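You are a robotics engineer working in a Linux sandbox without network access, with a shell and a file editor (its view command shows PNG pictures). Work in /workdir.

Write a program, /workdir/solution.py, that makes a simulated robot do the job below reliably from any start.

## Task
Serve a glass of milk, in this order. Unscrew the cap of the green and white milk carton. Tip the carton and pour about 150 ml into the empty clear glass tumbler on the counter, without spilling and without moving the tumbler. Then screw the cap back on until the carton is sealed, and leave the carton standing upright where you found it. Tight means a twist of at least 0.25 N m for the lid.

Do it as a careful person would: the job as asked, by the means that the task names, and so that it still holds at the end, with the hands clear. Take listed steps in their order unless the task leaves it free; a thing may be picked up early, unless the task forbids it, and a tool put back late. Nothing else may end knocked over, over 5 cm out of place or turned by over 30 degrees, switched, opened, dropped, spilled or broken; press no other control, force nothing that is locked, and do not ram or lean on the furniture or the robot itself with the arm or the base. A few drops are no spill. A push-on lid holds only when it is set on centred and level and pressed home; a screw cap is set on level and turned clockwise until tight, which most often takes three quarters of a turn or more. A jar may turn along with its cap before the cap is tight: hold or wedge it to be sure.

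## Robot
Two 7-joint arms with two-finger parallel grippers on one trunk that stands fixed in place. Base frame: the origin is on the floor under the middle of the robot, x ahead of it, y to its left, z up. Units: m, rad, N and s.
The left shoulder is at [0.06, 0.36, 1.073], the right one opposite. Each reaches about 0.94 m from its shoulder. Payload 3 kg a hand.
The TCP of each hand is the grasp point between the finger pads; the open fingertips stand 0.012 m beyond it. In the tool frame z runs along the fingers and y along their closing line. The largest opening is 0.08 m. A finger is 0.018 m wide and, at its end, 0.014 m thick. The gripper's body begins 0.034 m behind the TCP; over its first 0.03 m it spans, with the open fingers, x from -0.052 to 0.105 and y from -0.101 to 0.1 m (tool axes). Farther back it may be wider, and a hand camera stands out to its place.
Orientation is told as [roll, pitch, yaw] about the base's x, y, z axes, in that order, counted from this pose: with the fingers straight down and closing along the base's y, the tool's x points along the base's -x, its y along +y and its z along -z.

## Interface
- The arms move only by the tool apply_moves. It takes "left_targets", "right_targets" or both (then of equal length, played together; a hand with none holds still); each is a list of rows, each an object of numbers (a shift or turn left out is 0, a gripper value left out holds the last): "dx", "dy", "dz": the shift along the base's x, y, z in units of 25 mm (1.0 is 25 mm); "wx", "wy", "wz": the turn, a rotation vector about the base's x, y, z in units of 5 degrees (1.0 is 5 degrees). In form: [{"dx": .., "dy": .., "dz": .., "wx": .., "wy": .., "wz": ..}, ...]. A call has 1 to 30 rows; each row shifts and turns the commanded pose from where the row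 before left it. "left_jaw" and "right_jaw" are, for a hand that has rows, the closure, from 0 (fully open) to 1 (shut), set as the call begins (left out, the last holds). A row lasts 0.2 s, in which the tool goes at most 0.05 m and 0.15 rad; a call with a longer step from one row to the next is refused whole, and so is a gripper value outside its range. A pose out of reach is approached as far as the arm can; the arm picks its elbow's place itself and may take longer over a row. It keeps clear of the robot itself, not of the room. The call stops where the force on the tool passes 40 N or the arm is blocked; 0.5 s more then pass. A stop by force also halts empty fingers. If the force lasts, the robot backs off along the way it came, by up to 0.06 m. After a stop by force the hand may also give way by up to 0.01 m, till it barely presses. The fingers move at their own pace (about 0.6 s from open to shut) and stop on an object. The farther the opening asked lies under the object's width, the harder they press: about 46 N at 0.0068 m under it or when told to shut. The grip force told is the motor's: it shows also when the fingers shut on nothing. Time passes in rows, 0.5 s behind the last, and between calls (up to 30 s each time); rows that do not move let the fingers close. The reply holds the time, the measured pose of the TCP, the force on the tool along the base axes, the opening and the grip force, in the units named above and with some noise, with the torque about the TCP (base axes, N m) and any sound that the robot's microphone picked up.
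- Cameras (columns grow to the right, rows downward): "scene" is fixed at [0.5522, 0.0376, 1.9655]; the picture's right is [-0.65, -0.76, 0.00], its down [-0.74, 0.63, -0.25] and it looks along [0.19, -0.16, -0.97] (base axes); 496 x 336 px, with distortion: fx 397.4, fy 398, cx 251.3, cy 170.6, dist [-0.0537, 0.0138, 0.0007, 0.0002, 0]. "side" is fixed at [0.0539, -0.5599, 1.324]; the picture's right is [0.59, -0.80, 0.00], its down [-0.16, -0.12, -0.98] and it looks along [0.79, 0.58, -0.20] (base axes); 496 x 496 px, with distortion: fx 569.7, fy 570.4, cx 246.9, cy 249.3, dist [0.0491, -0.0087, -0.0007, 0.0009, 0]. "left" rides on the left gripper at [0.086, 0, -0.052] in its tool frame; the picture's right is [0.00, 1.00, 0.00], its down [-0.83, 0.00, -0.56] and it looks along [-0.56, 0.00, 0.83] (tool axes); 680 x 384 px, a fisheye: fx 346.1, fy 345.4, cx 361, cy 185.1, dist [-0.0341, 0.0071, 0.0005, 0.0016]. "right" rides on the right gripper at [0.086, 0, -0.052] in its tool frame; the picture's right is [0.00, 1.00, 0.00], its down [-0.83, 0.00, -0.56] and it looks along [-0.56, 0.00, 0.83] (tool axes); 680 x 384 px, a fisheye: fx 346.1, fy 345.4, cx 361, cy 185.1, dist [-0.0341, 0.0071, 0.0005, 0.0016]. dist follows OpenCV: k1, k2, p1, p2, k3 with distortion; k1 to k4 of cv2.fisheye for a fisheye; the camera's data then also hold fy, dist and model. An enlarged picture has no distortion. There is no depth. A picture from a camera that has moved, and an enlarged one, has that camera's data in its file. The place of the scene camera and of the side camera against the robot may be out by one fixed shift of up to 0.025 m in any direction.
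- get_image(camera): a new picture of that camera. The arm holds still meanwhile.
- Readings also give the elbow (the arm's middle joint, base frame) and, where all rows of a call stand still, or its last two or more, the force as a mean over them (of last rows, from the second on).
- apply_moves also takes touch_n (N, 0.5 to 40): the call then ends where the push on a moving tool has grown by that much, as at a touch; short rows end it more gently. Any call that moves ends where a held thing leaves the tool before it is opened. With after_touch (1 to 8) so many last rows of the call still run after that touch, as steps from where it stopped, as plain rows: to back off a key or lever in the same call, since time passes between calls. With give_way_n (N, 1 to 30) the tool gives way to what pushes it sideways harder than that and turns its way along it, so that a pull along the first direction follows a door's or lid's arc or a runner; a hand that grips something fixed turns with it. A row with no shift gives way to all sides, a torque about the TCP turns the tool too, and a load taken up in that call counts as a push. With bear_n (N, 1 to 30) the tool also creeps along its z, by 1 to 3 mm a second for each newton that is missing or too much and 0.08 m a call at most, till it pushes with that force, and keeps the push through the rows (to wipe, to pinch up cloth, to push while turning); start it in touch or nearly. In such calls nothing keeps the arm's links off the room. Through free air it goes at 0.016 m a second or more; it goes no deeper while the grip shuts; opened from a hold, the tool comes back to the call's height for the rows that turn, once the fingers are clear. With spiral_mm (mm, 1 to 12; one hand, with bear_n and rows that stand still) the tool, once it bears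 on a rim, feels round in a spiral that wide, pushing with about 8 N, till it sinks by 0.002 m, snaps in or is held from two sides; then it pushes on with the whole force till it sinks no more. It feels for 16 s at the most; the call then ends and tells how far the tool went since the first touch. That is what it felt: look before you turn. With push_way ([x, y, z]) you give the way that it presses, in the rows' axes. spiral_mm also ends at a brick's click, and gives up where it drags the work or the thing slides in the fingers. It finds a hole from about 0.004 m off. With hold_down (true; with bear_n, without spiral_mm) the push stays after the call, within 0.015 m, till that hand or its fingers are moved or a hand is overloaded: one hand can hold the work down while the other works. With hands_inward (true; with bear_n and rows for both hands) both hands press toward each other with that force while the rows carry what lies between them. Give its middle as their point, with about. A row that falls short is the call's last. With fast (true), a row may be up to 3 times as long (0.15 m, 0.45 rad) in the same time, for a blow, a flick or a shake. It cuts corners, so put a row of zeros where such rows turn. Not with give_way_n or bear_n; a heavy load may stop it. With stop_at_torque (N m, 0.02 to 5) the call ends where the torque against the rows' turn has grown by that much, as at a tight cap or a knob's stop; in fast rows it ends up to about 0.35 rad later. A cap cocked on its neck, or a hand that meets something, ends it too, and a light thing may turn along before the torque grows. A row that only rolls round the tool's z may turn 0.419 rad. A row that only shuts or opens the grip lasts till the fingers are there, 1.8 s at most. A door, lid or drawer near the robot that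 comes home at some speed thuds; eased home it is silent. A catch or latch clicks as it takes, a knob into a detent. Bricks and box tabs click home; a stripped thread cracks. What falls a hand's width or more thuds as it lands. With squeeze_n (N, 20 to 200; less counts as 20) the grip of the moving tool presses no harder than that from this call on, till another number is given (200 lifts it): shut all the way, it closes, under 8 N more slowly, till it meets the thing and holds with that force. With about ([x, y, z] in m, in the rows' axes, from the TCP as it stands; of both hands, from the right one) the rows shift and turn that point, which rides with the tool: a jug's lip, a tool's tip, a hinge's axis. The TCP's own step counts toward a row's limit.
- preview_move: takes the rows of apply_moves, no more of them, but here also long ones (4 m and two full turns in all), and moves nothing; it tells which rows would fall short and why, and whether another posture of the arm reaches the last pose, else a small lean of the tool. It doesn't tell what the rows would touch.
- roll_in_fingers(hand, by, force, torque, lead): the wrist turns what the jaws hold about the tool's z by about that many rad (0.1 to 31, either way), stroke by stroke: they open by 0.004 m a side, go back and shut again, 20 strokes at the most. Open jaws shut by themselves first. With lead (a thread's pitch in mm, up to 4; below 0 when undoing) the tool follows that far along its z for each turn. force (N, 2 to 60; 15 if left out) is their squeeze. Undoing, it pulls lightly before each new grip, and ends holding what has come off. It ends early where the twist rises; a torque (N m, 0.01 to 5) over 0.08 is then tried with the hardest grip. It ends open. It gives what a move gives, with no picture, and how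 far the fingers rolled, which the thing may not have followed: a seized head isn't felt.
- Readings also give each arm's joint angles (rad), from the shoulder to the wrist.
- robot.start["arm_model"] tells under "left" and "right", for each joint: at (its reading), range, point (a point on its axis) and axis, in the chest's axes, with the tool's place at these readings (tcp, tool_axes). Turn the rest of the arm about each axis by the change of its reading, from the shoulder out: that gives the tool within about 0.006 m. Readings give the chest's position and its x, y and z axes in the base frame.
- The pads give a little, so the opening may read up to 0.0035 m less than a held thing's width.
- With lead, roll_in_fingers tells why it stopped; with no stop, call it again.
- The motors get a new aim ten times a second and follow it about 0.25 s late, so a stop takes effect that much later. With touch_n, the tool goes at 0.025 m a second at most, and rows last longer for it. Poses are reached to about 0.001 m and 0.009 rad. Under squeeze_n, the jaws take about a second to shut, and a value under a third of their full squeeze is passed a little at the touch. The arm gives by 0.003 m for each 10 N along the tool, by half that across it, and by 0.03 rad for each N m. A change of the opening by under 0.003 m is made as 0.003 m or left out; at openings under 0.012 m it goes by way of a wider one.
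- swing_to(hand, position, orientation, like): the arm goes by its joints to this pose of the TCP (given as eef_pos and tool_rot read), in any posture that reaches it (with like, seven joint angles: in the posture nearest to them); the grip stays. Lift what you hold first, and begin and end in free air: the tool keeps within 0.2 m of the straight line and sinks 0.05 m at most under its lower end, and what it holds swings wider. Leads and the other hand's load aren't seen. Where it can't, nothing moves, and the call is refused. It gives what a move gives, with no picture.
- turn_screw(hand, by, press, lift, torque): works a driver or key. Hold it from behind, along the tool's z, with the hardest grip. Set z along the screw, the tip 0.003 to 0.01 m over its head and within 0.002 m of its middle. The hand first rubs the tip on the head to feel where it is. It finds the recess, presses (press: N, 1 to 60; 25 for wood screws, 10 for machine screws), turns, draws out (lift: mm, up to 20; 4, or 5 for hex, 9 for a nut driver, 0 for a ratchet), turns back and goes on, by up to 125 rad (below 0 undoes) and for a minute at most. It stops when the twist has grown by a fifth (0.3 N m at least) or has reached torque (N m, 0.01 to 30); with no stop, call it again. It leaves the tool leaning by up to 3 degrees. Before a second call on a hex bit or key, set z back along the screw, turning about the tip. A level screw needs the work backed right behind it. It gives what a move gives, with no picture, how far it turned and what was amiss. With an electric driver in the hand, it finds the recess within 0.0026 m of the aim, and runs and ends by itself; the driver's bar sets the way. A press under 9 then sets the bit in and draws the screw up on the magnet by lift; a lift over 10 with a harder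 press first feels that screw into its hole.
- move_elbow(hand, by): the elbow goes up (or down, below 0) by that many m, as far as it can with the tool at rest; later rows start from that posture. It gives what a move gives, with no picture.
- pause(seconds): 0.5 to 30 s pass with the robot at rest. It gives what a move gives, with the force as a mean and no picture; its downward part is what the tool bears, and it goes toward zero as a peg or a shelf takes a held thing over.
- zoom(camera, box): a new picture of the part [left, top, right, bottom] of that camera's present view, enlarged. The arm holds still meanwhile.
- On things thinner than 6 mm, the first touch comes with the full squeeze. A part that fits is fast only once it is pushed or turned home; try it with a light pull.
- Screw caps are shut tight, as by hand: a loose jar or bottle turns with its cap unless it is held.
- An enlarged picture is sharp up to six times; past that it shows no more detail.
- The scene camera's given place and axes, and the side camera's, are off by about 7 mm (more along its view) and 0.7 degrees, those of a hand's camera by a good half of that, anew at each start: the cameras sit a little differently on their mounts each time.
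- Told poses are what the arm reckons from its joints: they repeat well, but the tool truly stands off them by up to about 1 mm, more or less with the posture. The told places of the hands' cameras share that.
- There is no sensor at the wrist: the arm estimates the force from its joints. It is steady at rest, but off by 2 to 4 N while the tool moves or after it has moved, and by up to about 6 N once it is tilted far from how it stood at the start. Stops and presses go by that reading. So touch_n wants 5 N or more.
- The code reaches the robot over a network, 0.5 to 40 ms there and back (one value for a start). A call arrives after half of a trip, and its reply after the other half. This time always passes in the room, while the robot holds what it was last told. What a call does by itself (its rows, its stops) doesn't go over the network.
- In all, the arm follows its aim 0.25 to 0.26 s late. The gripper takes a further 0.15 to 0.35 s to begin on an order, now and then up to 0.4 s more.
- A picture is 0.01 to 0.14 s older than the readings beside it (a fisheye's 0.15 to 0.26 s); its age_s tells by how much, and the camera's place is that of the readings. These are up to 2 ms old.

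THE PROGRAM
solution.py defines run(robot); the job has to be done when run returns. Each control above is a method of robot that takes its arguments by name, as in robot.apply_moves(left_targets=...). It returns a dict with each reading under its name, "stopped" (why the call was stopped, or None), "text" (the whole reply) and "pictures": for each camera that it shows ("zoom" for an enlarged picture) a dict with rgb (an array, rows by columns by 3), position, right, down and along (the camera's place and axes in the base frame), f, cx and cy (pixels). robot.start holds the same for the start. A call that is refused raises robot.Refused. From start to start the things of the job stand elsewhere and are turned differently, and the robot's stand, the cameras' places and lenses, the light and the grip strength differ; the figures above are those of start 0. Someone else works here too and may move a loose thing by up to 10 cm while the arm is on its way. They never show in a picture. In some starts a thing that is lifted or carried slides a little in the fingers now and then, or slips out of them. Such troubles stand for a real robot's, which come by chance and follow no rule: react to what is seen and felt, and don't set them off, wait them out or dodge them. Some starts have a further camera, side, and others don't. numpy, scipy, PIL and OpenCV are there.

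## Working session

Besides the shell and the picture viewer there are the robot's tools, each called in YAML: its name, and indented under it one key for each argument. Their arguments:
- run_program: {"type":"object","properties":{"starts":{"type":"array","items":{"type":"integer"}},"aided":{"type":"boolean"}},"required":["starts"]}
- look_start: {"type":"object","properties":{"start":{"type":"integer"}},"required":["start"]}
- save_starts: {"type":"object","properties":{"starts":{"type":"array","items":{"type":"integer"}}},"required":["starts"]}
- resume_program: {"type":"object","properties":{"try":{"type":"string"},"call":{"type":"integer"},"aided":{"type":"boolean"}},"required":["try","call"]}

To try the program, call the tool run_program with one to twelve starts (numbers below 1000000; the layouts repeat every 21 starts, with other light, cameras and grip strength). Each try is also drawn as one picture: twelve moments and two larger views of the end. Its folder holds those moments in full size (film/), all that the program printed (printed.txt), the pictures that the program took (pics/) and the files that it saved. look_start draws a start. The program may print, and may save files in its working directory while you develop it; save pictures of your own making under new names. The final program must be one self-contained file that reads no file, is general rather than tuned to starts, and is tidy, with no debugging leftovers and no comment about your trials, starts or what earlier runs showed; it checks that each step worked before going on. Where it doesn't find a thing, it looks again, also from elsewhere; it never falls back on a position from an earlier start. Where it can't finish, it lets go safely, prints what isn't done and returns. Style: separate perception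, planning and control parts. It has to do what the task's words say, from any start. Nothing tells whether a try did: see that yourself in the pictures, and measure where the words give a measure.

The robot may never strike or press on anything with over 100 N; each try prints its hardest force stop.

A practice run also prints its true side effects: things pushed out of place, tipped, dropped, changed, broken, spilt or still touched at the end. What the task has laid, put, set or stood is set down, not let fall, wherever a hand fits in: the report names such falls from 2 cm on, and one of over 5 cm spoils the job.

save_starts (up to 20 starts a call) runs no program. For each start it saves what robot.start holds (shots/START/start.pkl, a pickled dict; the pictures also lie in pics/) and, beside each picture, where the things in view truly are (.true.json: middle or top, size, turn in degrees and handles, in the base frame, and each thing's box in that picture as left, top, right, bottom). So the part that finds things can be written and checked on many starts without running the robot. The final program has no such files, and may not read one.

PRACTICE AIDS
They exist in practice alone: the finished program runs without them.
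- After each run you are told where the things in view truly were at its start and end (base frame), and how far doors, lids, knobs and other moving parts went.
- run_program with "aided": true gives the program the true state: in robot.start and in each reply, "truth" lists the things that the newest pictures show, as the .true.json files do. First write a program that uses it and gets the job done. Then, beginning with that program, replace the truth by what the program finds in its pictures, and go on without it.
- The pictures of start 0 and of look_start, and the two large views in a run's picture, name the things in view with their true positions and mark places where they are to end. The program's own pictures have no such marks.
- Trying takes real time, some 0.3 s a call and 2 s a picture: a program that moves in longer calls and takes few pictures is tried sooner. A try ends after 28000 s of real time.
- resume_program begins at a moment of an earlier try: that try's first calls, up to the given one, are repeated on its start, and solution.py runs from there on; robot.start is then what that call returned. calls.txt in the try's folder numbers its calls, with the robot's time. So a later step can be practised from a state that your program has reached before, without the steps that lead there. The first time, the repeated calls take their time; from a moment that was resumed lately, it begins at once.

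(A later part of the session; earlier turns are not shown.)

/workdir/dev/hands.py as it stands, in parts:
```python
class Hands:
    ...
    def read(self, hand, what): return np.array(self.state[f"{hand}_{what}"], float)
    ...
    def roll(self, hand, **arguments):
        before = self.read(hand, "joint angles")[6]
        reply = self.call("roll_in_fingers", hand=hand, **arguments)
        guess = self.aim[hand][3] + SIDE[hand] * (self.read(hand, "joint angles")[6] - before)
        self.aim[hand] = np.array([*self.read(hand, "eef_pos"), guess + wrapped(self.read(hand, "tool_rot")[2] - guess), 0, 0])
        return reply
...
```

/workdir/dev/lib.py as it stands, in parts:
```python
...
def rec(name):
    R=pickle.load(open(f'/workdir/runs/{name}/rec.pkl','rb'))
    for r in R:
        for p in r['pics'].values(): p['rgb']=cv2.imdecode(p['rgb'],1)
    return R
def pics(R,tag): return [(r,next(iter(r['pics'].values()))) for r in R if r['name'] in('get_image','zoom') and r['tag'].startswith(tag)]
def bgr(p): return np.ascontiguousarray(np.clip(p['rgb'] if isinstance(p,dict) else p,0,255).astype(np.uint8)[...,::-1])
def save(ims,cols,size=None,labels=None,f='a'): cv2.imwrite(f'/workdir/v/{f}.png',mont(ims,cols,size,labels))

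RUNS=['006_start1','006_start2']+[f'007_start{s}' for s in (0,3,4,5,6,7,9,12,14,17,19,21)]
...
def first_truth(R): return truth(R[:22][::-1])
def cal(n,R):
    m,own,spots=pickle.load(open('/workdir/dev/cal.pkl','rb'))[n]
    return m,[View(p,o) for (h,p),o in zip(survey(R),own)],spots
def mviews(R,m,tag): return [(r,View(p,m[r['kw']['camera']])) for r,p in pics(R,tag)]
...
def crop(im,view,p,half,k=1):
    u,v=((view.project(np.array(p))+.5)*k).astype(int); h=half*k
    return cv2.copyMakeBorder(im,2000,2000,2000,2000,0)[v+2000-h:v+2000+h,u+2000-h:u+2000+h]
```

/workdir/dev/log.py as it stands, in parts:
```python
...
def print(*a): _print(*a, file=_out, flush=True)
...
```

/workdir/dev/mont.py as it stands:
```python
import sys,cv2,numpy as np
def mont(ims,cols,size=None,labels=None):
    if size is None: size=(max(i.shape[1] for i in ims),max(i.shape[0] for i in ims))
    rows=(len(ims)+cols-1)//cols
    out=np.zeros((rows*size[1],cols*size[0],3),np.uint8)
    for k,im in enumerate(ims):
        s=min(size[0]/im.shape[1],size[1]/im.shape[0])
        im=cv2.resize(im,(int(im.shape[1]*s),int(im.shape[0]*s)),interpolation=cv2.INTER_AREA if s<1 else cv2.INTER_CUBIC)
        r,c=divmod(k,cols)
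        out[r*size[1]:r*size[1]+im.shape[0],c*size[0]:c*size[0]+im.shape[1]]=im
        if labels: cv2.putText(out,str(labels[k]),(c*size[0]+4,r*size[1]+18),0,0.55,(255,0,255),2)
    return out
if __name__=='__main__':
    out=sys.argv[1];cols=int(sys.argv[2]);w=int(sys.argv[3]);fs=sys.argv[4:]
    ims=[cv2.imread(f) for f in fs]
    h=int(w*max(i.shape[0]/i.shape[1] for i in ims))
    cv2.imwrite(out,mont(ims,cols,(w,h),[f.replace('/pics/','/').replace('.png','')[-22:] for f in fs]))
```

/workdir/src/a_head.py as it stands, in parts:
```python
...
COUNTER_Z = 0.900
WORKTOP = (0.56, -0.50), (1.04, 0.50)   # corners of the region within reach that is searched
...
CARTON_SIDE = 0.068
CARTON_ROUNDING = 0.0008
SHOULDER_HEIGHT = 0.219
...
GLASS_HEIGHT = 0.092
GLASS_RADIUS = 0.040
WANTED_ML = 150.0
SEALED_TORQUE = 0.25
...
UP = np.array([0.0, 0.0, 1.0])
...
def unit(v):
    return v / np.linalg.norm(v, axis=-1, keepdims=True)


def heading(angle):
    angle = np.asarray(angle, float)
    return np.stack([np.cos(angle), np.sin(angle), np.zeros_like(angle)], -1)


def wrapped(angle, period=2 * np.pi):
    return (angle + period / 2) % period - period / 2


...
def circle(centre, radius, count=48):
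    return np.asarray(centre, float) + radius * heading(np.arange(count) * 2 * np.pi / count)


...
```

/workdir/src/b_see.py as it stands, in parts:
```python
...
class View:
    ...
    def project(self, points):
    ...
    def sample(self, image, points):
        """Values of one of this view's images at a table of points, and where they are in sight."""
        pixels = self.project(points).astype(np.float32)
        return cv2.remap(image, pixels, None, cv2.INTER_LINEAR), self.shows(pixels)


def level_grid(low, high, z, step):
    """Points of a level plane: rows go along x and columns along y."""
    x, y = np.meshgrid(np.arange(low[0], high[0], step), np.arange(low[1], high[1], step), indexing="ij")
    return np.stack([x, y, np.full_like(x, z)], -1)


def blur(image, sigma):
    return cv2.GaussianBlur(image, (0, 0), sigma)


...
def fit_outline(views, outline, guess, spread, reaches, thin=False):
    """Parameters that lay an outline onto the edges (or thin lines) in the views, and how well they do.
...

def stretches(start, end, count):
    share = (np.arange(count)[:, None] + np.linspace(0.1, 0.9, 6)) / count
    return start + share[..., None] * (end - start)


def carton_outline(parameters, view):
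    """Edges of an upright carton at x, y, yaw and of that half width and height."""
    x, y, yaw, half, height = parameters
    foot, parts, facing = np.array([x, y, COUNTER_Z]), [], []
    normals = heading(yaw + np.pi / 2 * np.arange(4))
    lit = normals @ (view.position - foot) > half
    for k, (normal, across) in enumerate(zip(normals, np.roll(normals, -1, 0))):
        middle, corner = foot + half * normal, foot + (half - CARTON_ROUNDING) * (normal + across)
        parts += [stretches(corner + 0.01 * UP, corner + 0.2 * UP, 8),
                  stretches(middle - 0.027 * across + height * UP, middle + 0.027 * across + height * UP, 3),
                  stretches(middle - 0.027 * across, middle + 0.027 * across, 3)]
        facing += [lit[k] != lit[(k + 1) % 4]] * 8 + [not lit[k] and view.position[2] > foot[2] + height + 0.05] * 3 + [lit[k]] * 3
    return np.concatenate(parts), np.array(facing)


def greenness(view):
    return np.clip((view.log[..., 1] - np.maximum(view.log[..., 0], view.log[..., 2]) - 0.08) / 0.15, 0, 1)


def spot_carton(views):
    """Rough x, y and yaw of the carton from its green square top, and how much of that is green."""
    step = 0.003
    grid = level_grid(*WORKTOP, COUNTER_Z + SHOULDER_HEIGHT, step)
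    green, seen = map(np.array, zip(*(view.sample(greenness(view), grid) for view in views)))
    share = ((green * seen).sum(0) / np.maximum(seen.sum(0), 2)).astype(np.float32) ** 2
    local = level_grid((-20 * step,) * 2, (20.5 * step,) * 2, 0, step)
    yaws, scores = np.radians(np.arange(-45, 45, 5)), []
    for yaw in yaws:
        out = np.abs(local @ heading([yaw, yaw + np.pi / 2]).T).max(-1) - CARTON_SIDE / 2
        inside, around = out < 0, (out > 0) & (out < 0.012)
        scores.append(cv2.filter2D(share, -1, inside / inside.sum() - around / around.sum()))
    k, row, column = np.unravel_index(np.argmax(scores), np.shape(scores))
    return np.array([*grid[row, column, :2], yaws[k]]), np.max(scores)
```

View /workdir/v/a.png

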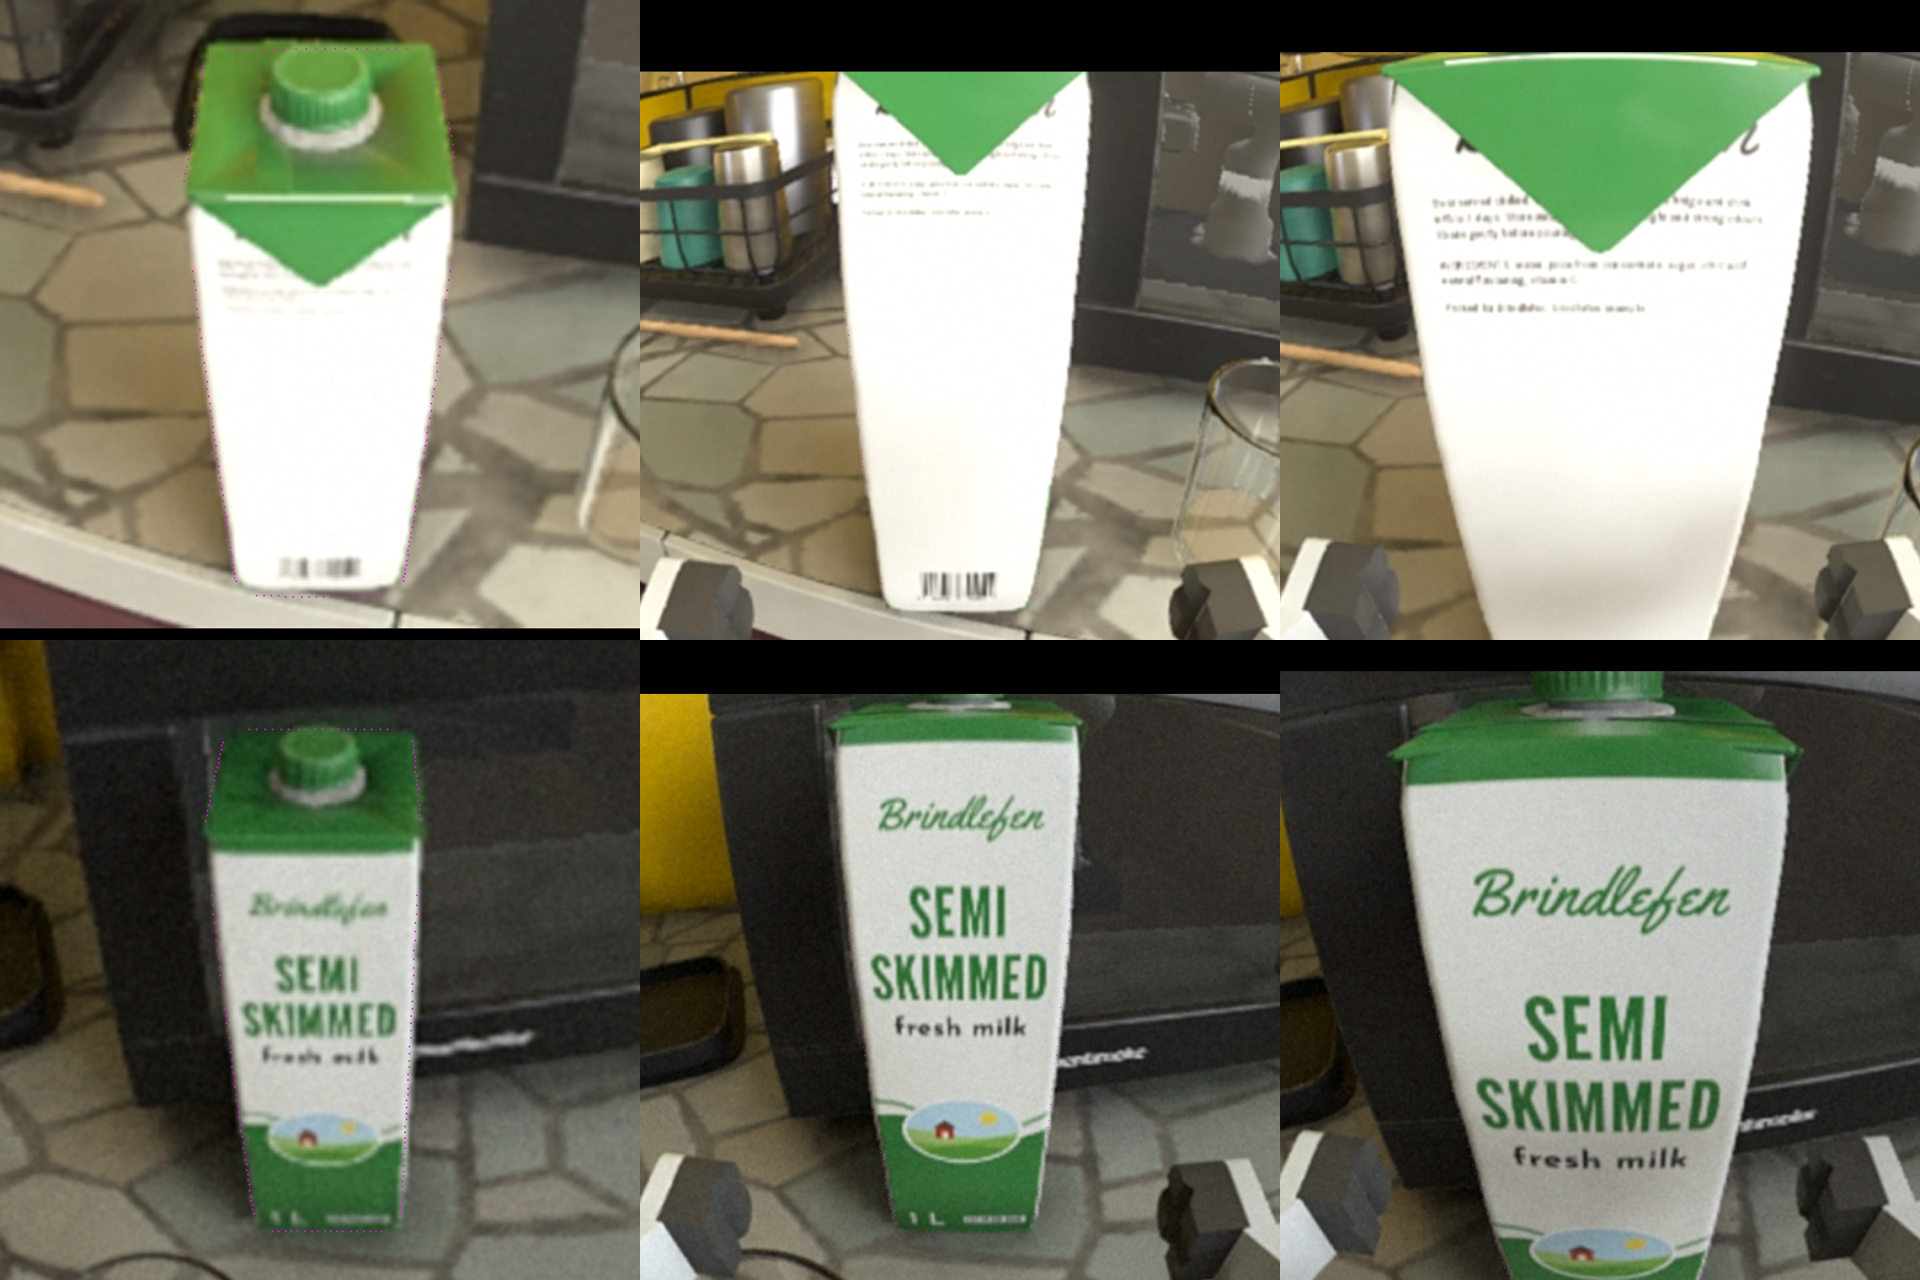

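```bash
cd /workdir/dev; cat > t12.py <<'E'
from lib import *
def ridge(view):
    g=view.grey
    xx,xy,yy=(ndimage.gaussian_filter(g,0.9,order=o) for o in ((0,2),(1,1),(2,0)))
    return np.dstack([xx,xy,yy]).astype(np.float32)
def score_map(views,step=0.002,z=COUNTER_Z+GLASS_HEIGHT,r=0.039,cap=0.02):
    grid=level_grid(*WORKTOP,z,step); tot=0; maps=[]
    n=48; ang=np.arange(n)*2*np.pi/n
    for v in views:
        Hs=ridge(v); h,seen=v.sample(Hs,grid)
        px=v.project(grid); dx,dy=np.gradient(px,axis=0),np.gradient(px,axis=1)
        acc=np.zeros(grid.shape[:2],np.float32)
        for a in ang[:n//2]:
            t=unit(-np.sin(a)*dx+np.cos(a)*dy); tx,ty=t[...,0],t[...,1]
            across=h[...,0]*ty*ty-2*h[...,1]*tx*ty+h[...,2]*tx*tx; along=h[...,0]+h[...,2]-across
            resp=(np.tanh((np.abs(across)-np.abs(along))/cap)*seen).astype(np.float32)
            for s in (1,-1): acc+=cv2.warpAffine(resp,np.array([[1,0,-s*r*np.sin(a)/step],[0,1,-s*r*np.cos(a)/step]]),resp.shape[::-1])
        maps.append(acc/n)
    return grid,np.array(maps)
ims=[]
for n in RUNS:
    R=rec(n); m,views,spots=cal(n,R); T=first_truth(R)['tumbler']; t=time.time()
    grid,maps=score_map(views); s=maps.mean(0); s=s-blur(s,5)
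    d=np.linalg.norm(grid[...,:2]-T['centre'][:2],axis=-1)
    i=np.unravel_index(np.argmax(np.where(d<.012,s,-1)),s.shape)
    print(n,f'{time.time()-t:.1f}',T['centre'][:2],(grid[i][:2]-T['centre'][:2])*1000,f'true {s[i]:.3f} other {s[d>.02].max():.3f}',np.round(maps[:,i[0],i[1]],2))
    ims.append(cv2.cvtColor(np.clip(s*800+60,0,255).astype(np.uint8),cv2.COLOR_GRAY2BGR))
save(ims,4,(500,240),RUNS)
E
python3 t12.py
```

```text
006_start1 1.2 [0.734, -0.162] [-2.  0.] true 0.492 other 0.136 [0.71 0.64 0.94 0.85 0.82 0.82 0.86 0.88]
006_start2 1.1 [0.779, -0.161] [-1.  1.] true 0.451 other 0.159 [0.37 0.19 0.88 0.76 0.91 0.85 0.89 0.86]
007_start0 1.1 [0.811, -0.273] [-1. -3.] true 0.440 other 0.151 [0.7  0.75 0.86 0.72 0.81 0.9  0.87 0.74]
007_start3 1.1 [0.856, -0.163] [-4. -1.] true 0.380 other 0.180 [0.71 0.59 0.81 0.55 0.69 0.76 0.86 0.69]
007_start4 1.1 [0.691, -0.015] [-1.  1.] true 0.478 other 0.181 [0.8  0.88 0.88 0.43 0.75 0.78 0.83 0.53]
007_start5 1.1 [0.779, -0.157] [-1.  1.] true 0.479 other 0.150 [0.85 0.76 0.85 0.83 0.74 0.71 0.86 0.76]
007_start6 1.1 [0.918, -0.121] [-4.  3.] true 0.274 other 0.155 [0.28 0.26 0.55 0.39 0.36 0.46 0.41 0.26]
007_start7 1.1 [0.81, -0.198] [0. 0.] true 0.456 other 0.146 [0.68 0.77 0.77 0.78 0.77 0.7  0.83 0.78]
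007_start9 1.1 [0.873, -0.241] [-1.  1.] true 0.189 other 0.151 [0.05 0.28 0.27 0.05 0.56 0.52 0.32 0.19]
007_start12 1.1 [0.833, -0.139] [-3. -1.] true 0.387 other 0.160 [0.46 0.71 0.79 0.72 0.66 0.72 0.67 0.63]
007_start14 1.1 [0.873, -0.103] [-1.  1.] true 0.351 other 0.159 [0.54 0.71 0.82 0.37 0.53 0.79 0.85 0.63]
007_start17 1.2 [0.806, -0.287] [-2.  1.] true 0.324 other 0.198 [0.21 0.38 0.6  0.54 0.26 0.59 0.68 0.39]
007_start19 1.1 [0.754, -0.062] [0. 0.] true 0.522 other 0.136 [0.69 0.7  0.88 0.88 0.89 0.77 0.85 0.85]
007_start21 1.1 [0.811, -0.273] [-1.  1.] true 0.451 other 0.144 [0.66 0.64 0.86 0.82 0.86 0.89 0.87 0.71]
```

```bash
cd /workdir/dev; cat > t11.py <<'E'
from lib import *
ims=[]
for n in ('007_start9','007_start17'):
    R=rec(n); m,views,spots=cal(n,R); T=first_truth(R)['tumbler']
    for v in views:
        ims.append(crop(cv2.resize(bgr(v.rgb),None,fx=3,fy=3,interpolation=cv2.INTER_CUBIC),v,T['centre'],50,3))
for n in ('007_start9','007_start17','007_start6','007_start0'):
    R=rec(n); m,views,spots=cal(n,R); T=first_truth(R)['tumbler']
    for _,v in mviews(R,m,'glass')[:2]:
        ims.append(crop(cv2.resize(bgr(v.rgb),None,fx=2,fy=2,interpolation=cv2.INTER_CUBIC),v,T['centre'],85,2))
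save(ims,8,(240,240))
E
python3 t11.py
```

```text
(no output)
```

View /workdir/v/a.png

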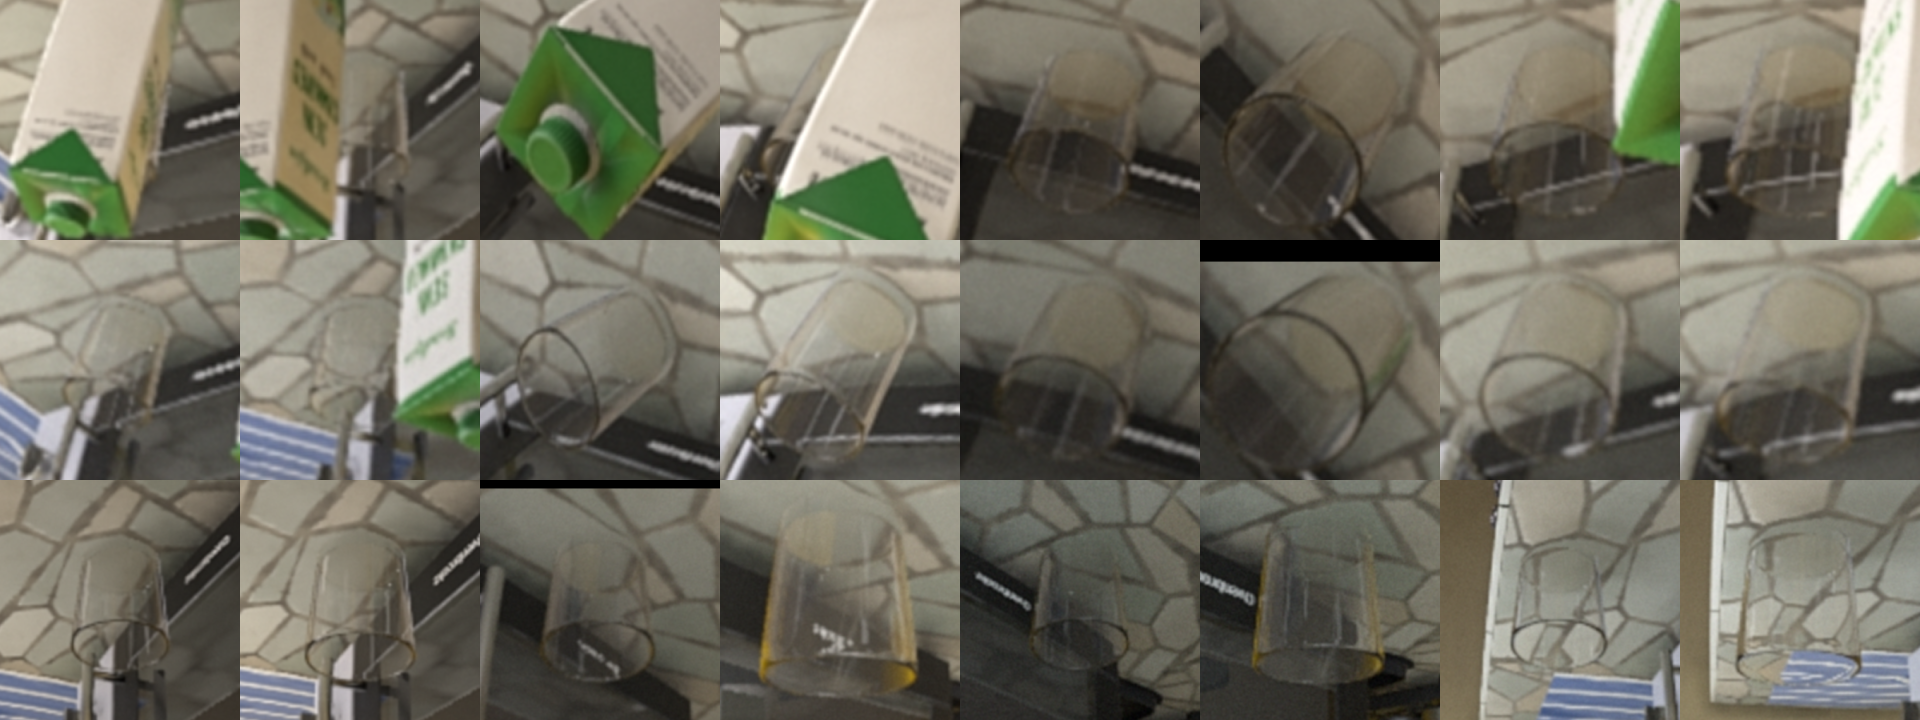

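```bash
cd /workdir; python3 - <<'E'
import re
s=open('src/b_see.py').read()
i=s.index('def stretches(')
s=s[:i]+'''def stretches(start, end, count):
    share = (np.arange(count)[:, None] + np.linspace(0.1, 0.9, 6)) / count
    return start + share[..., None] * (end - start)


def arcs(centre, radius, count):
    return circle(centre, radius, 6 * count).reshape(count, 6, 3)


def carton_outline(parameters, view):
    """Edges of a carton that stands at x, y and yaw."""
    x, y, yaw = parameters[:3]
    half, rounding, top = parameters[3:] if len(parameters) > 3 else (CARTON_SIDE / 2, CARTON_ROUNDING, CARTON_HEIGHT)
    foot, parts, facing = np.array([x, y, COUNTER_Z]), [], []
    normals = heading(yaw + np.pi / 2 * np.arange(4))
    lit = normals @ (view.position - foot) > half
    above = view.position[2] > COUNTER_Z + top + 0.05
    for k, (normal, across) in enumerate(zip(normals, np.roll(normals, -1, 0))):
        corner = foot + (half - rounding) * (normal + across)
        aside = unit(np.cross(UP, corner - view.position))
        corner = corner + rounding * aside * np.sign(aside @ (normal + across))
        side = stretches(foot + half * normal - 0.027 * across, foot + half * normal + 0.027 * across, 3)
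        parts += [stretches(corner + 0.01 * UP, corner + 0.2 * UP, 8), side + top * UP, side]
        facing += [lit[k] != lit[(k + 1) % 4]] * 8 + [above and not lit[k]] * 3 + [lit[k]] * 3
    return np.concatenate(parts), np.array(facing)


def greenness(view):
    return np.clip((view.log[..., 1] - np.maximum(view.log[..., 0], view.log[..., 2]) - 0.08) / 0.15, 0, 1)


def find_carton(views):
    """x, y and yaw of the standing carton, from its green square top and then its edges; None if unseen."""
    step = 0.003
    grid = level_grid(*WORKTOP, COUNTER_Z + CARTON_HEIGHT, step)
    green, seen = map(np.array, zip(*(view.sample(greenness(view), grid) for view in views)))
    share = ((green * seen).sum(0) / np.maximum(seen.sum(0), len(views) / 4)).astype(np.float32) ** 2
    local = level_grid((-20 * step,) * 2, (20.5 * step,) * 2, 0, step)
    yaws, scores = np.radians(np.arange(-45, 45, 5)), []
    for yaw in yaws:
        out = np.abs(local @ heading([yaw, yaw + np.pi / 2]).T).max(-1) - CARTON_SIDE / 2
        inside, around = out < 0, (out > 0) & (out < 0.012)
        scores.append(cv2.filter2D(share, -1, inside / inside.sum() - around / around.sum()))
    k, row, column = np.unravel_index(np.argmax(scores), np.shape(scores))
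    away = unit(grid[row, column, :2] - np.mean([view.position[:2] for view in views], 0))
    fits = [fit_outline(views, carton_outline, [*(grid[row, column, :2] + depth * away), yaws[k]], (0.015, 0.015, 0.15),
                        (0.008, 0.008, 0.005, 0.003, 0.002)) for depth in (0, 0.012, 0.024, 0.036, 0.048)]
    place, quality = max(fits, key=lambda fit: fit[1])
    return place, quality


def find_edge(views, spots):
    """x of the counter's front: the step in brightness that lies just ahead of where its pattern ends."""
    step, front = 0.002, np.percentile(spots[:, 0], 5)
    grid = level_grid((front - 0.09, -0.3), (front + 0.04, 0.3), COUNTER_Z, step)
    slopes = []
    for view in views:
        flat, seen = view.sample(view.grey, grid)
        slopes.append(np.where(seen, flat, np.nan))
    slopes = np.array(slopes)
    return grid[:, 0, 0], slopes


def open_view(view, hidden):
    """1 where the picture is not covered by the body that has these corners."""
    mask = np.ones(view.grey.shape, np.float32)
    if hidden is not None:
        cv2.fillConvexPoly(mask, cv2.convexHull(view.project(hidden).astype(np.int32)), 0)
    return mask


def rim_scores(views, grid, hidden=None):
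    """For each point of a grid at the height of the glass's rim: how well thin lines ring it."""
    step = grid[1, 0, 0] - grid[0, 0, 0]
    half = int(RIM_RADIUS / step) + 3
    x, y = np.mgrid[-half:half + 1, -half:half + 1] * step
    ring = np.exp(-0.5 * ((np.hypot(x, y) - RIM_RADIUS) / 0.0012) ** 2)
    ring, double = ring / ring.sum(), 2 * np.arctan2(y, x)
    lines, cover = 0, 0
    for view in views:
        flat, seen = view.sample(view.grey, grid)
        seen = seen * view.sample(open_view(view, hidden), grid)[0]
        xx, xy, yy = (ndimage.gaussian_filter(flat, 0.0014 / step, order=order) for order in ((2, 0), (1, 1), (0, 2)))
        line = np.array([xx - yy, 2 * xy]) * POL(xx + yy)
        lines, cover = lines + seen * line / np.sqrt(np.sum(line ** 2, 0) + CAP ** 2), cover + seen
    around = lambda image, weights: cv2.filter2D(image, -1, weights, borderType=cv2.BORDER_CONSTANT)
    return ((around(lines[0], ring * np.cos(double)) + around(lines[1], ring * np.sin(double)))
            / np.sqrt(len(views) * (around(cover, ring) + 0.1 * len(views))))
'''
open('src/b_see.py','w').write(s)
h=open('src/a_head.py').read()
h=h.replace('CARTON_ROUNDING = 0.0008','CARTON_ROUNDING = 0.003\nCARTON_HEIGHT = 0.2215').replace('GLASS_RADIUS = 0.040','GLASS_RADIUS = 0.040\nRIM_RADIUS = 0.039')
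open('src/a_head.py','w').write(h)
E
cd dev; cat > t12.py <<'E'
from lib import *
import lib
def box(p): 
    c=np.array([*p[:2],.9])+.053*heading(p[2]+np.pi/4+np.arange(4)*np.pi/2); return np.vstack([c,c+.23*UP])
for n in RUNS:
    R=rec(n); m,views,spots=cal(n,R); T=first_truth(R)['tumbler']; C=first_truth(R)['milk carton']; t=time.time()
    p,q=find_carton(views); o=f'{n:12s} carton {np.round((p[:2]-C["centre"][:2])*1000,1)} {np.degrees(wrapped(p[2]-np.radians(C["yaw"]),np.pi/2)):.1f} {q:.2f}'
    grid=level_grid(*WORKTOP,COUNTER_Z+GLASS_HEIGHT,0.0015)
    for lib.POL,lib.CAP in ((np.sign,.01),(np.sign,.03),(lambda t:t>0,.01),(lambda t:t>0,.03)):
        s=rim_scores(views,grid,box(p))
        d=np.linalg.norm(grid[...,:2]-T['centre'][:2],axis=-1)
        i=np.unravel_index(np.argmax(np.where(d<.012,s,-1)),s.shape)
        o+=f' | {np.round((grid[i][:2]-T["centre"][:2])*1000)} {s[i]:.2f} {s[d>.02].max():.2f} {s[i]/s[d>.02].max():.1f}'
    print(o)
    x,sl=find_edge(views,spots); pr=np.nanmedian(sl,2); 
    if n in('007_start4','007_start6'): print(x[::2]); print(np.round(pr[:,::2]-pr[:,-1:],1))
E
python3 t12.py
```

```text
006_start1   carton [ 0.1 -1. ] -0.4 0.58 | [-2.  1.] 0.72 0.20 3.7 | [-2.  1.] 0.66 0.16 4.1 | [-2.  1.] 0.65 0.14 4.7 | [-2.  1.] 0.59 0.11 5.4
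006_start2   carton [0.9 0.2] -0.6 0.60 | [-2.  2.] 0.64 0.18 3.5 | [-0.  2.] 0.59 0.15 4.0 | [-0.  2.] 0.54 0.14 3.7 | [-0.  2.] 0.51 0.12 4.4
007_start0   carton [-0.2 -0.5] 0.5 0.53 | [-1. -2.] 0.64 0.21 3.1 | [-1. -2.] 0.58 0.16 3.7 | [-1. -2.] 0.59 0.12 5.0 | [-1. -2.] 0.54 0.09 6.0
007_start3   carton [-0.7 -1. ] 0.2 0.55 | [-4. -1.] 0.58 0.19 3.1 | [-4.  1.] 0.50 0.15 3.4 | [-2.  1.] 0.44 0.14 3.1 | [-2.  1.] 0.40 0.11 3.7
007_start4   carton [-0.5  0.2] -0.2 0.66 | [-1. -0.] 0.68 0.19 3.6 | [-1. -0.] 0.64 0.16 4.0 | [-1.  1.] 0.59 0.13 4.5 | [-1.  1.] 0.56 0.12 4.7
[0.581 0.585 0.589 0.593 0.597 0.601 0.605 0.609 0.613 0.617 0.621 0.625 0.629 0.633 0.637 0.641 0.645 0.649 0.653 0.657 0.661 0.665 0.669 0.673 0.677 0.681 0.685 0.689 0.693 0.697 0.701 0.705 0.709]
[[-0.5 -0.5 -0.5 -0.5 -0.5 -0.5 -0.5 -0.5 -0.5 -0.5 -0.5 -0.4  0.3  0.4  0.4  0.4  0.4  0.4  0.4  0.3  0.1  0.1  0.1  0.1  0.1  0.1  0.1  0.1  0.1  0.1  0.   0.   0. ]
 [-0.3 -0.3 -0.3 -0.3 -0.3 -0.3 -0.3 -0.3 -0.3 -0.3 -0.3 -0.5 -0.4 -0.5 -0.5 -0.4  0.3  0.3  0.3  0.1 -0.  -0.  -0.  -0.  -0.  -0.  -0.  -0.  -0.  -0.  -0.  -0.1  0. ]
 [-0.1 -0.1 -0.1 -0.1 -0.2 -0.9 -0.4 -0.4 -0.3 -0.4 -0.4 -0.4 -0.4 -0.4 -0.3  0.3  0.3  0.3  0.3  0.1  0.   0.   0.   0.   0.   0.   0.   0.   0.   0.1  0.  -0.   0. ]
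 [ nan  nan  nan  nan  nan  nan  nan  nan  nan  nan  nan  nan  nan  nan  nan  nan  nan  nan  nan  nan  nan  nan  0.1  0.1  0.1  0.1 -0.1 -0.2 -0.1 -0.  -0.  -0.   0. ]
 [-0.6 -0.6 -0.6 -0.6 -0.6 -0.6 -0.6 -0.6 -0.6 -0.6 -0.6 -0.7  0.1  0.2  0.2  0.2  0.2  0.3  0.3  0.1 -0.  -0.  -0.  -0.  -0.  -0.   0.   0.   0.   0.   0.  -0.   0. ]
 [-0.1 -0.2 -0.1 -0.1 -0.1 -0.1 -0.1 -0.1 -0.1 -0.1 -0.2 -0.5 -0.4 -0.4 -0.4 -0.3  0.3  0.4  0.3  0.2  0.   0.   0.   0.  -0.  -0.   0.   0.   0.   0.   0.  -0.   0. ]
 [ 0.1  0.1  0.1  0.   0.  -0.3 -0.6 -0.3 -0.3 -0.3 -0.3 -0.3 -0.3 -0.3 -0.4  0.4  0.4  0.4  0.4  0.3  0.2  0.1  0.1  0.1  0.   0.   0.   0.   0.   0.   0.  -0.   0. ]
 [ nan  nan  nan  nan  nan  nan  nan  nan  nan  nan  nan  nan  nan  nan  nan  nan  nan  nan  nan  nan  nan  0.   0.   0.   0.   0.  -0.  -0.1 -0.1  0.   0.   0.   0. ]]
007_start5   carton [-0.4 -0.9] -0.0 0.60 | [-2.  1.] 0.67 0.18 3.8 | [-2.  1.] 0.63 0.16 4.1 | [-2.  1.] 0.60 0.12 4.9 | [-2.  1.] 0.56 0.11 5.3
007_start6   carton [-0.3 -0.1] -0.1 0.70 | [-4.  2.] 0.25 0.16 1.6 | [-4.  2.] 0.23 0.13 1.8 | [-1.  2.] 0.19 0.11 1.7 | [-1.  2.] 0.17 0.10 1.7
[0.665 0.669 0.673 0.677 0.681 0.685 0.689 0.693 0.697 0.701 0.705 0.709 0.713 0.717 0.721 0.725 0.729 0.733 0.737 0.741 0.745 0.749 0.753 0.757 0.761 0.765 0.769 0.773 0.777 0.781 0.785 0.789 0.793]
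[[-0.8 -0.8 -0.8 -0.8 -0.8 -0.8 -0.8 -0.8 -0.8 -0.7 -0.7 -1.1 -1.1  0.1  0.2  0.2  0.1  0.2  0.1  0.2  0.1  0.2  0.2  0.1 -0.1 -0.  -0.  -0.   0.   0.  -0.  -0.   0. ]
 [-0.5 -0.5 -0.5 -0.5 -0.6 -0.6 -0.6 -0.6 -0.6 -0.6 -0.6 -0.6 -0.6 -0.6 -0.7 -0.7 -0.4  0.2  0.2  0.2  0.2  0.2  0.2  0.1 -0.  -0.  -0.   0.   0.   0.   0.   0.   0. ]
 [-0.6 -0.6 -0.6 -0.6 -0.6 -0.7 -0.7 -0.7 -0.7 -0.7 -0.7 -0.7 -0.7 -0.7 -0.7 -0.7  0.2  0.2  0.2  0.2  0.2  0.2  0.2  0.1 -0.1 -0.  -0.   0.   0.   0.   0.  -0.   0. ]
 [-0.9 -0.9 -0.9 -0.9 -0.9 -0.9 -0.9 -0.9 -0.9 -1.1 -1.2 -1.3 -0.4  0.1  0.1  0.1  0.1  0.1  0.1  0.1  0.1  0.2  0.2  0.1 -0.1 -0.  -0.  -0.  -0.   0.   0.   0.   0. ]
 [-0.8 -0.8 -0.8 -0.8 -0.8 -0.8 -0.8 -0.8 -0.8 -0.8 -1.  -1.2 -1.  -0.   0.2  0.2  0.2  0.2  0.2  0.2  0.2  0.2  0.2  0.1 -0.1 -0.  -0.  -0.  -0.   0.   0.  -0.   0. ]
 [-0.4 -0.4 -0.5 -0.5 -0.5 -0.5 -0.5 -0.5 -0.5 -0.6 -0.5 -0.5 -0.6 -0.6 -0.6 -0.6 -0.4  0.2  0.2  0.2  0.2  0.3  0.2  0.1 -0.1 -0.  -0.  -0.   0.   0.   0.   0.   0. ]
 [-0.6 -0.6 -0.6 -0.6 -0.6 -0.6 -0.7 -0.7 -0.7 -0.7 -0.7 -0.7 -0.7 -0.7 -0.7 -0.7  0.1  0.2  0.2  0.2  0.2  0.2  0.2  0.1 -0.1 -0.  -0.   0.   0.   0.   0.   0.   0. ]
 [ nan  nan -0.8 -0.9 -0.9 -0.8 -0.8 -0.8 -0.8 -0.5 -0.9 -1.  -0.9  0.2  0.3  0.3  0.3  0.2  0.2  0.2  0.2  0.2  0.2  0.1 -0.1 -0.  -0.   0.   0.   0.   0.   0.   0. ]]
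007_start7   carton [ 0.5 -0.3] 0.2 0.57 | [-1. -0.] 0.64 0.18 3.6 | [-1. -0.] 0.59 0.14 4.3 | [0. 1.] 0.49 0.13 3.7 | [0. 1.] 0.45 0.11 4.2
007_start9   carton [0.5 0.2] -0.1 0.51 | [-1.  2.] 0.25 0.17 1.5 | [-1.  2.] 0.21 0.15 1.5 | [-1.  1.] 0.17 0.13 1.2 | [-1.  1.] 0.14 0.10 1.4
007_start12  carton [ 0.  -0.7] 0.5 0.55 | [-3.  1.] 0.53 0.17 3.2 | [-3.  1.] 0.48 0.15 3.1 | [-2.  1.] 0.39 0.13 3.1 | [-2.  1.] 0.35 0.10 3.5
007_start14  carton [0.1 0.6] 0.1 0.58 | [-1.  1.] 0.52 0.16 3.3 | [-1.  1.] 0.45 0.12 3.7 | [0. 2.] 0.34 0.11 3.0 | [0. 2.] 0.30 0.09 3.2
007_start17  carton [ 0.5 -1.2] -0.6 0.62 | [-2.  2.] 0.35 0.20 1.7 | [-2.  0.] 0.31 0.17 1.8 | [-2.  0.] 0.29 0.14 2.1 | [-2.  0.] 0.26 0.12 2.2
007_start19  carton [ 0.6 -0.6] 0.7 0.55 | [-1.  2.] 0.69 0.17 4.0 | [-1.  2.] 0.65 0.16 4.1 | [-1.  2.] 0.61 0.13 4.6 | [-1.  2.] 0.58 0.10 5.6
007_start21  carton [ 0.7 -0.2] 0.5 0.57 | [-1.  3.] 0.61 0.17 3.6 | [-1.  3.] 0.55 0.13 4.1 | [-1.  1.] 0.56 0.11 5.3 | [-1.  1.] 0.51 0.09 5.7/workdir/dev/t12.py:15: RuntimeWarning: All-NaN slice encountered
  x,sl=find_edge(views,spots); pr=np.nanmedian(sl,2);
```

```bash
cd /workdir/dev; cat > t12.py <<'E'
from lib import *
def rim(p,view):
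    return arcs([p[0],p[1],.9+p[2]],p[3],16),np.ones(16,bool)
P=[]
for n in RUNS:
    R=rec(n); m,views,spots=cal(n,R); T=first_truth(R)['tumbler']; C=first_truth(R)['milk carton']; t=time.time()
    c=np.array(T['centre'][:2]); e=lambda p:np.round(np.r_[p[:2]-c,p[2:]]*1000,1)
    p,q=fit_outline(views,rim,[*c,.091,.039],[.005,.005,.003,.002],(.004,.003,.002),True); o=f'{n:12s} {e(p)} {q:.2f}'
    w=[v for _,v in mviews(R,m,'glass')]
    p1,q=fit_outline(w[:2],rim,[*c,.091,.039],[.005,.005,.003,.002],(.004,.003,.002),True); o+=f' | {e(p1)} {q:.2f}'
    for ww in (w[:1],w[1:2]):
        p2,q=fit_outline(ww,rim,[*(c+.003),.091,.039],[.005,.005,1e-5,1e-5],(.004,.003,.002),True); o+=f' | {e(p2)[:2]} {q:.2f}'
    p2,q=fit_outline(w[:2],rim,[*(c+.03),.091,.039],[.005,.005,1e-5,1e-5],(.004,.003,.002),True); o+=f' | wrong {q:.2f}'
    p3,q=fit_outline(views,carton_outline,[*C['centre'][:2],np.radians(C['yaw']),.034,.003,.2215],[.005,.005,.05,.001,.002,.002],(.003,.002))
    near=[v for _,v in mviews(R,m,'ready')+mviews(R,m,'standoff')]
    p4,q=fit_outline(near,carton_outline,[*C['centre'][:2],np.radians(C['yaw']),.034,.003,.2215],[.0003,.0003,.01,.001,.002,.002],(.003,.002,.001))
    print(o,np.round(p3[3:]*1000,1),np.round(p4[3:]*1000,1)); P.append(np.r_[p[2:],p1[2:],p3[3:],p4[3:]])
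print(np.median(P,0)*1000)
E
python3 t12.py
```

```text
006_start1   [-0.4  0.4 90.6 38.6] 0.75 | [-0.7 -0.6 91.9 38.6] 0.50 | [-0.3 -1.9] 0.61 | [-2.6  0.6] 0.51 | wrong 0.16 [ 33.8   3.4 221.4] [ 34.    2.8 220.9]
006_start2   [ 0.1  0.8 90.8 38.8] 0.64 | [ 1.1  1.8 89.  38.9] 0.71 | [0.1 0.5] 0.66 | [ 0. -3.] 0.52 | wrong 0.26 [ 33.4   2.2 221.7] [ 33.6   5.3 221.5]
007_start0   [-1.1 -2.1 91.7 39.1] 0.64 | [-0.6 -3.2 91.3 39.5] 0.55 | [-0.4 -2.8] 0.50 | [-0.7 -2.3] 0.44 | wrong 0.13 [ 33.8   2.6 223.5] [ 33.8   2.3 223.5]
007_start3   [-2.1 -0.3 91.  38.5] 0.57 | [-0.2 -1.3 92.6 38.7] 0.68 | [1.3 0.7] 0.68 | [1.4 5.6] 0.72 | wrong 0.28 [ 33.5   1.8 222. ] [ 33.7   2.4 222.2]
007_start4   [-0.4  0.2 91.1 38.8] 0.78 | [ 0.   3.6 94.3 38.8] 0.64 | [ 1.2 -0.6] 0.78 | [ 1.2 -4.4] 0.42 | wrong 0.21 [ 34.2   3.7 221.5] [ 34.2   4.6 220.4]
007_start5   [-0.6  0.1 90.8 38.7] 0.75 | [-0.7 -0.8 91.9 38.6] 0.67 | [-0.4 -2.1] 0.73 | [-0.5 -3. ] 0.65 | wrong 0.09 [ 33.6   2.6 221.5] [ 33.9   3.7 222.5]
007_start6   [-1.6  2.2 92.2 38.2] 0.41 | [ 1.8  1.5 89.6 38.9] 0.55 | [1.7 1.2] 0.45 | [0.7 0.6] 0.38 | wrong 0.18 [ 33.7   1.2 221.3] [ 33.5   3.1 222. ]
007_start7   [ 0.1 -0.2 90.8 38.8] 0.67 | [ 1.4 -3.2 91.3 39.2] 0.59 | [ 1.4 -3.3] 0.56 | [5.  0.9] 0.36 | wrong 0.18 [ 33.7   1.9 222.1] [ 33.6   3.3 222.1]
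007_start9   [-0.6  1.1 91.1 38.8] 0.33 | [ 0.4 -0.4 93.6 38.7] 0.44 | [ 1.7 -3.2] 0.61 | [ 2.6 -5.7] 0.36 | wrong 0.11 [ 33.6   3.  221.8] [ 33.4   2.9 223. ]
007_start12  [-2.  -0.2 91.4 38.7] 0.58 | [-0.6  3.1 90.4 39.1] 0.51 | [-0.7  2.9] 0.40 | [-1.3  1.8] 0.48 | wrong 0.18 [ 33.9   2.5 222.3] [ 33.    3.2 222.7]
007_start14  [-0.7  0.8 91.1 38.5] 0.48 | [ 0.6  1.4 90.9 38.7] 0.64 | [0.6 1.7] 0.54 | [0.5 0.9] 0.68 | wrong 0.16 [ 34.4   3.1 222.3] [ 33.6   3.9 221.6]
007_start17  [-0.9 -0.2 91.3 38.7] 0.44 | [-0.9  0.1 90.3 38.7] 0.33 | [3.1 1.8] 0.57 | [-0.3  0.9] 0.38 | wrong 0.12 [ 33.9   2.2 221.9] [ 33.4   2.9 224. ]
007_start19  [ 0.1  0.9 90.9 38.6] 0.78 | [ 0.9  3.  93.  38.2] 0.62 | [1.4 0.1] 0.68 | [ 1.7 -3.3] 0.62 | wrong 0.20 [ 33.6   3.1 221.4] [ 33.1   3.9 223.3]
007_start21  [-0.5  1.2 91.  38.7] 0.64 | [ 0.7 -2.8 91.2 38.9] 0.57 | [ 0.8 -3.1] 0.64 | [ 1.2 -1.1] 0.63 | wrong 0.19 [ 33.5   1.8 222.2] [ 33.4   2.6 221.5]
[ 91.037  38.716  91.307  38.736  33.715   2.526 221.87   33.564   3.142 222.17 ]
```

```bash
cd /workdir/dev; cat > t8.py <<'E'
from lib import *
ims=[];L=[]
for n in sys.argv[1].split(','):
  R=rec(n)
  for tag in sys.argv[2:]:
    for r,p in pics(R,tag): ims.append(bgr(p)[84:,180:540]); L.append(f"{tag} {r['n']}")
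save(ims,5,(380,316),L)
E
python3 t8.py 007_start5,007_start3 cap off neck seat
```

```text
(no output)
```

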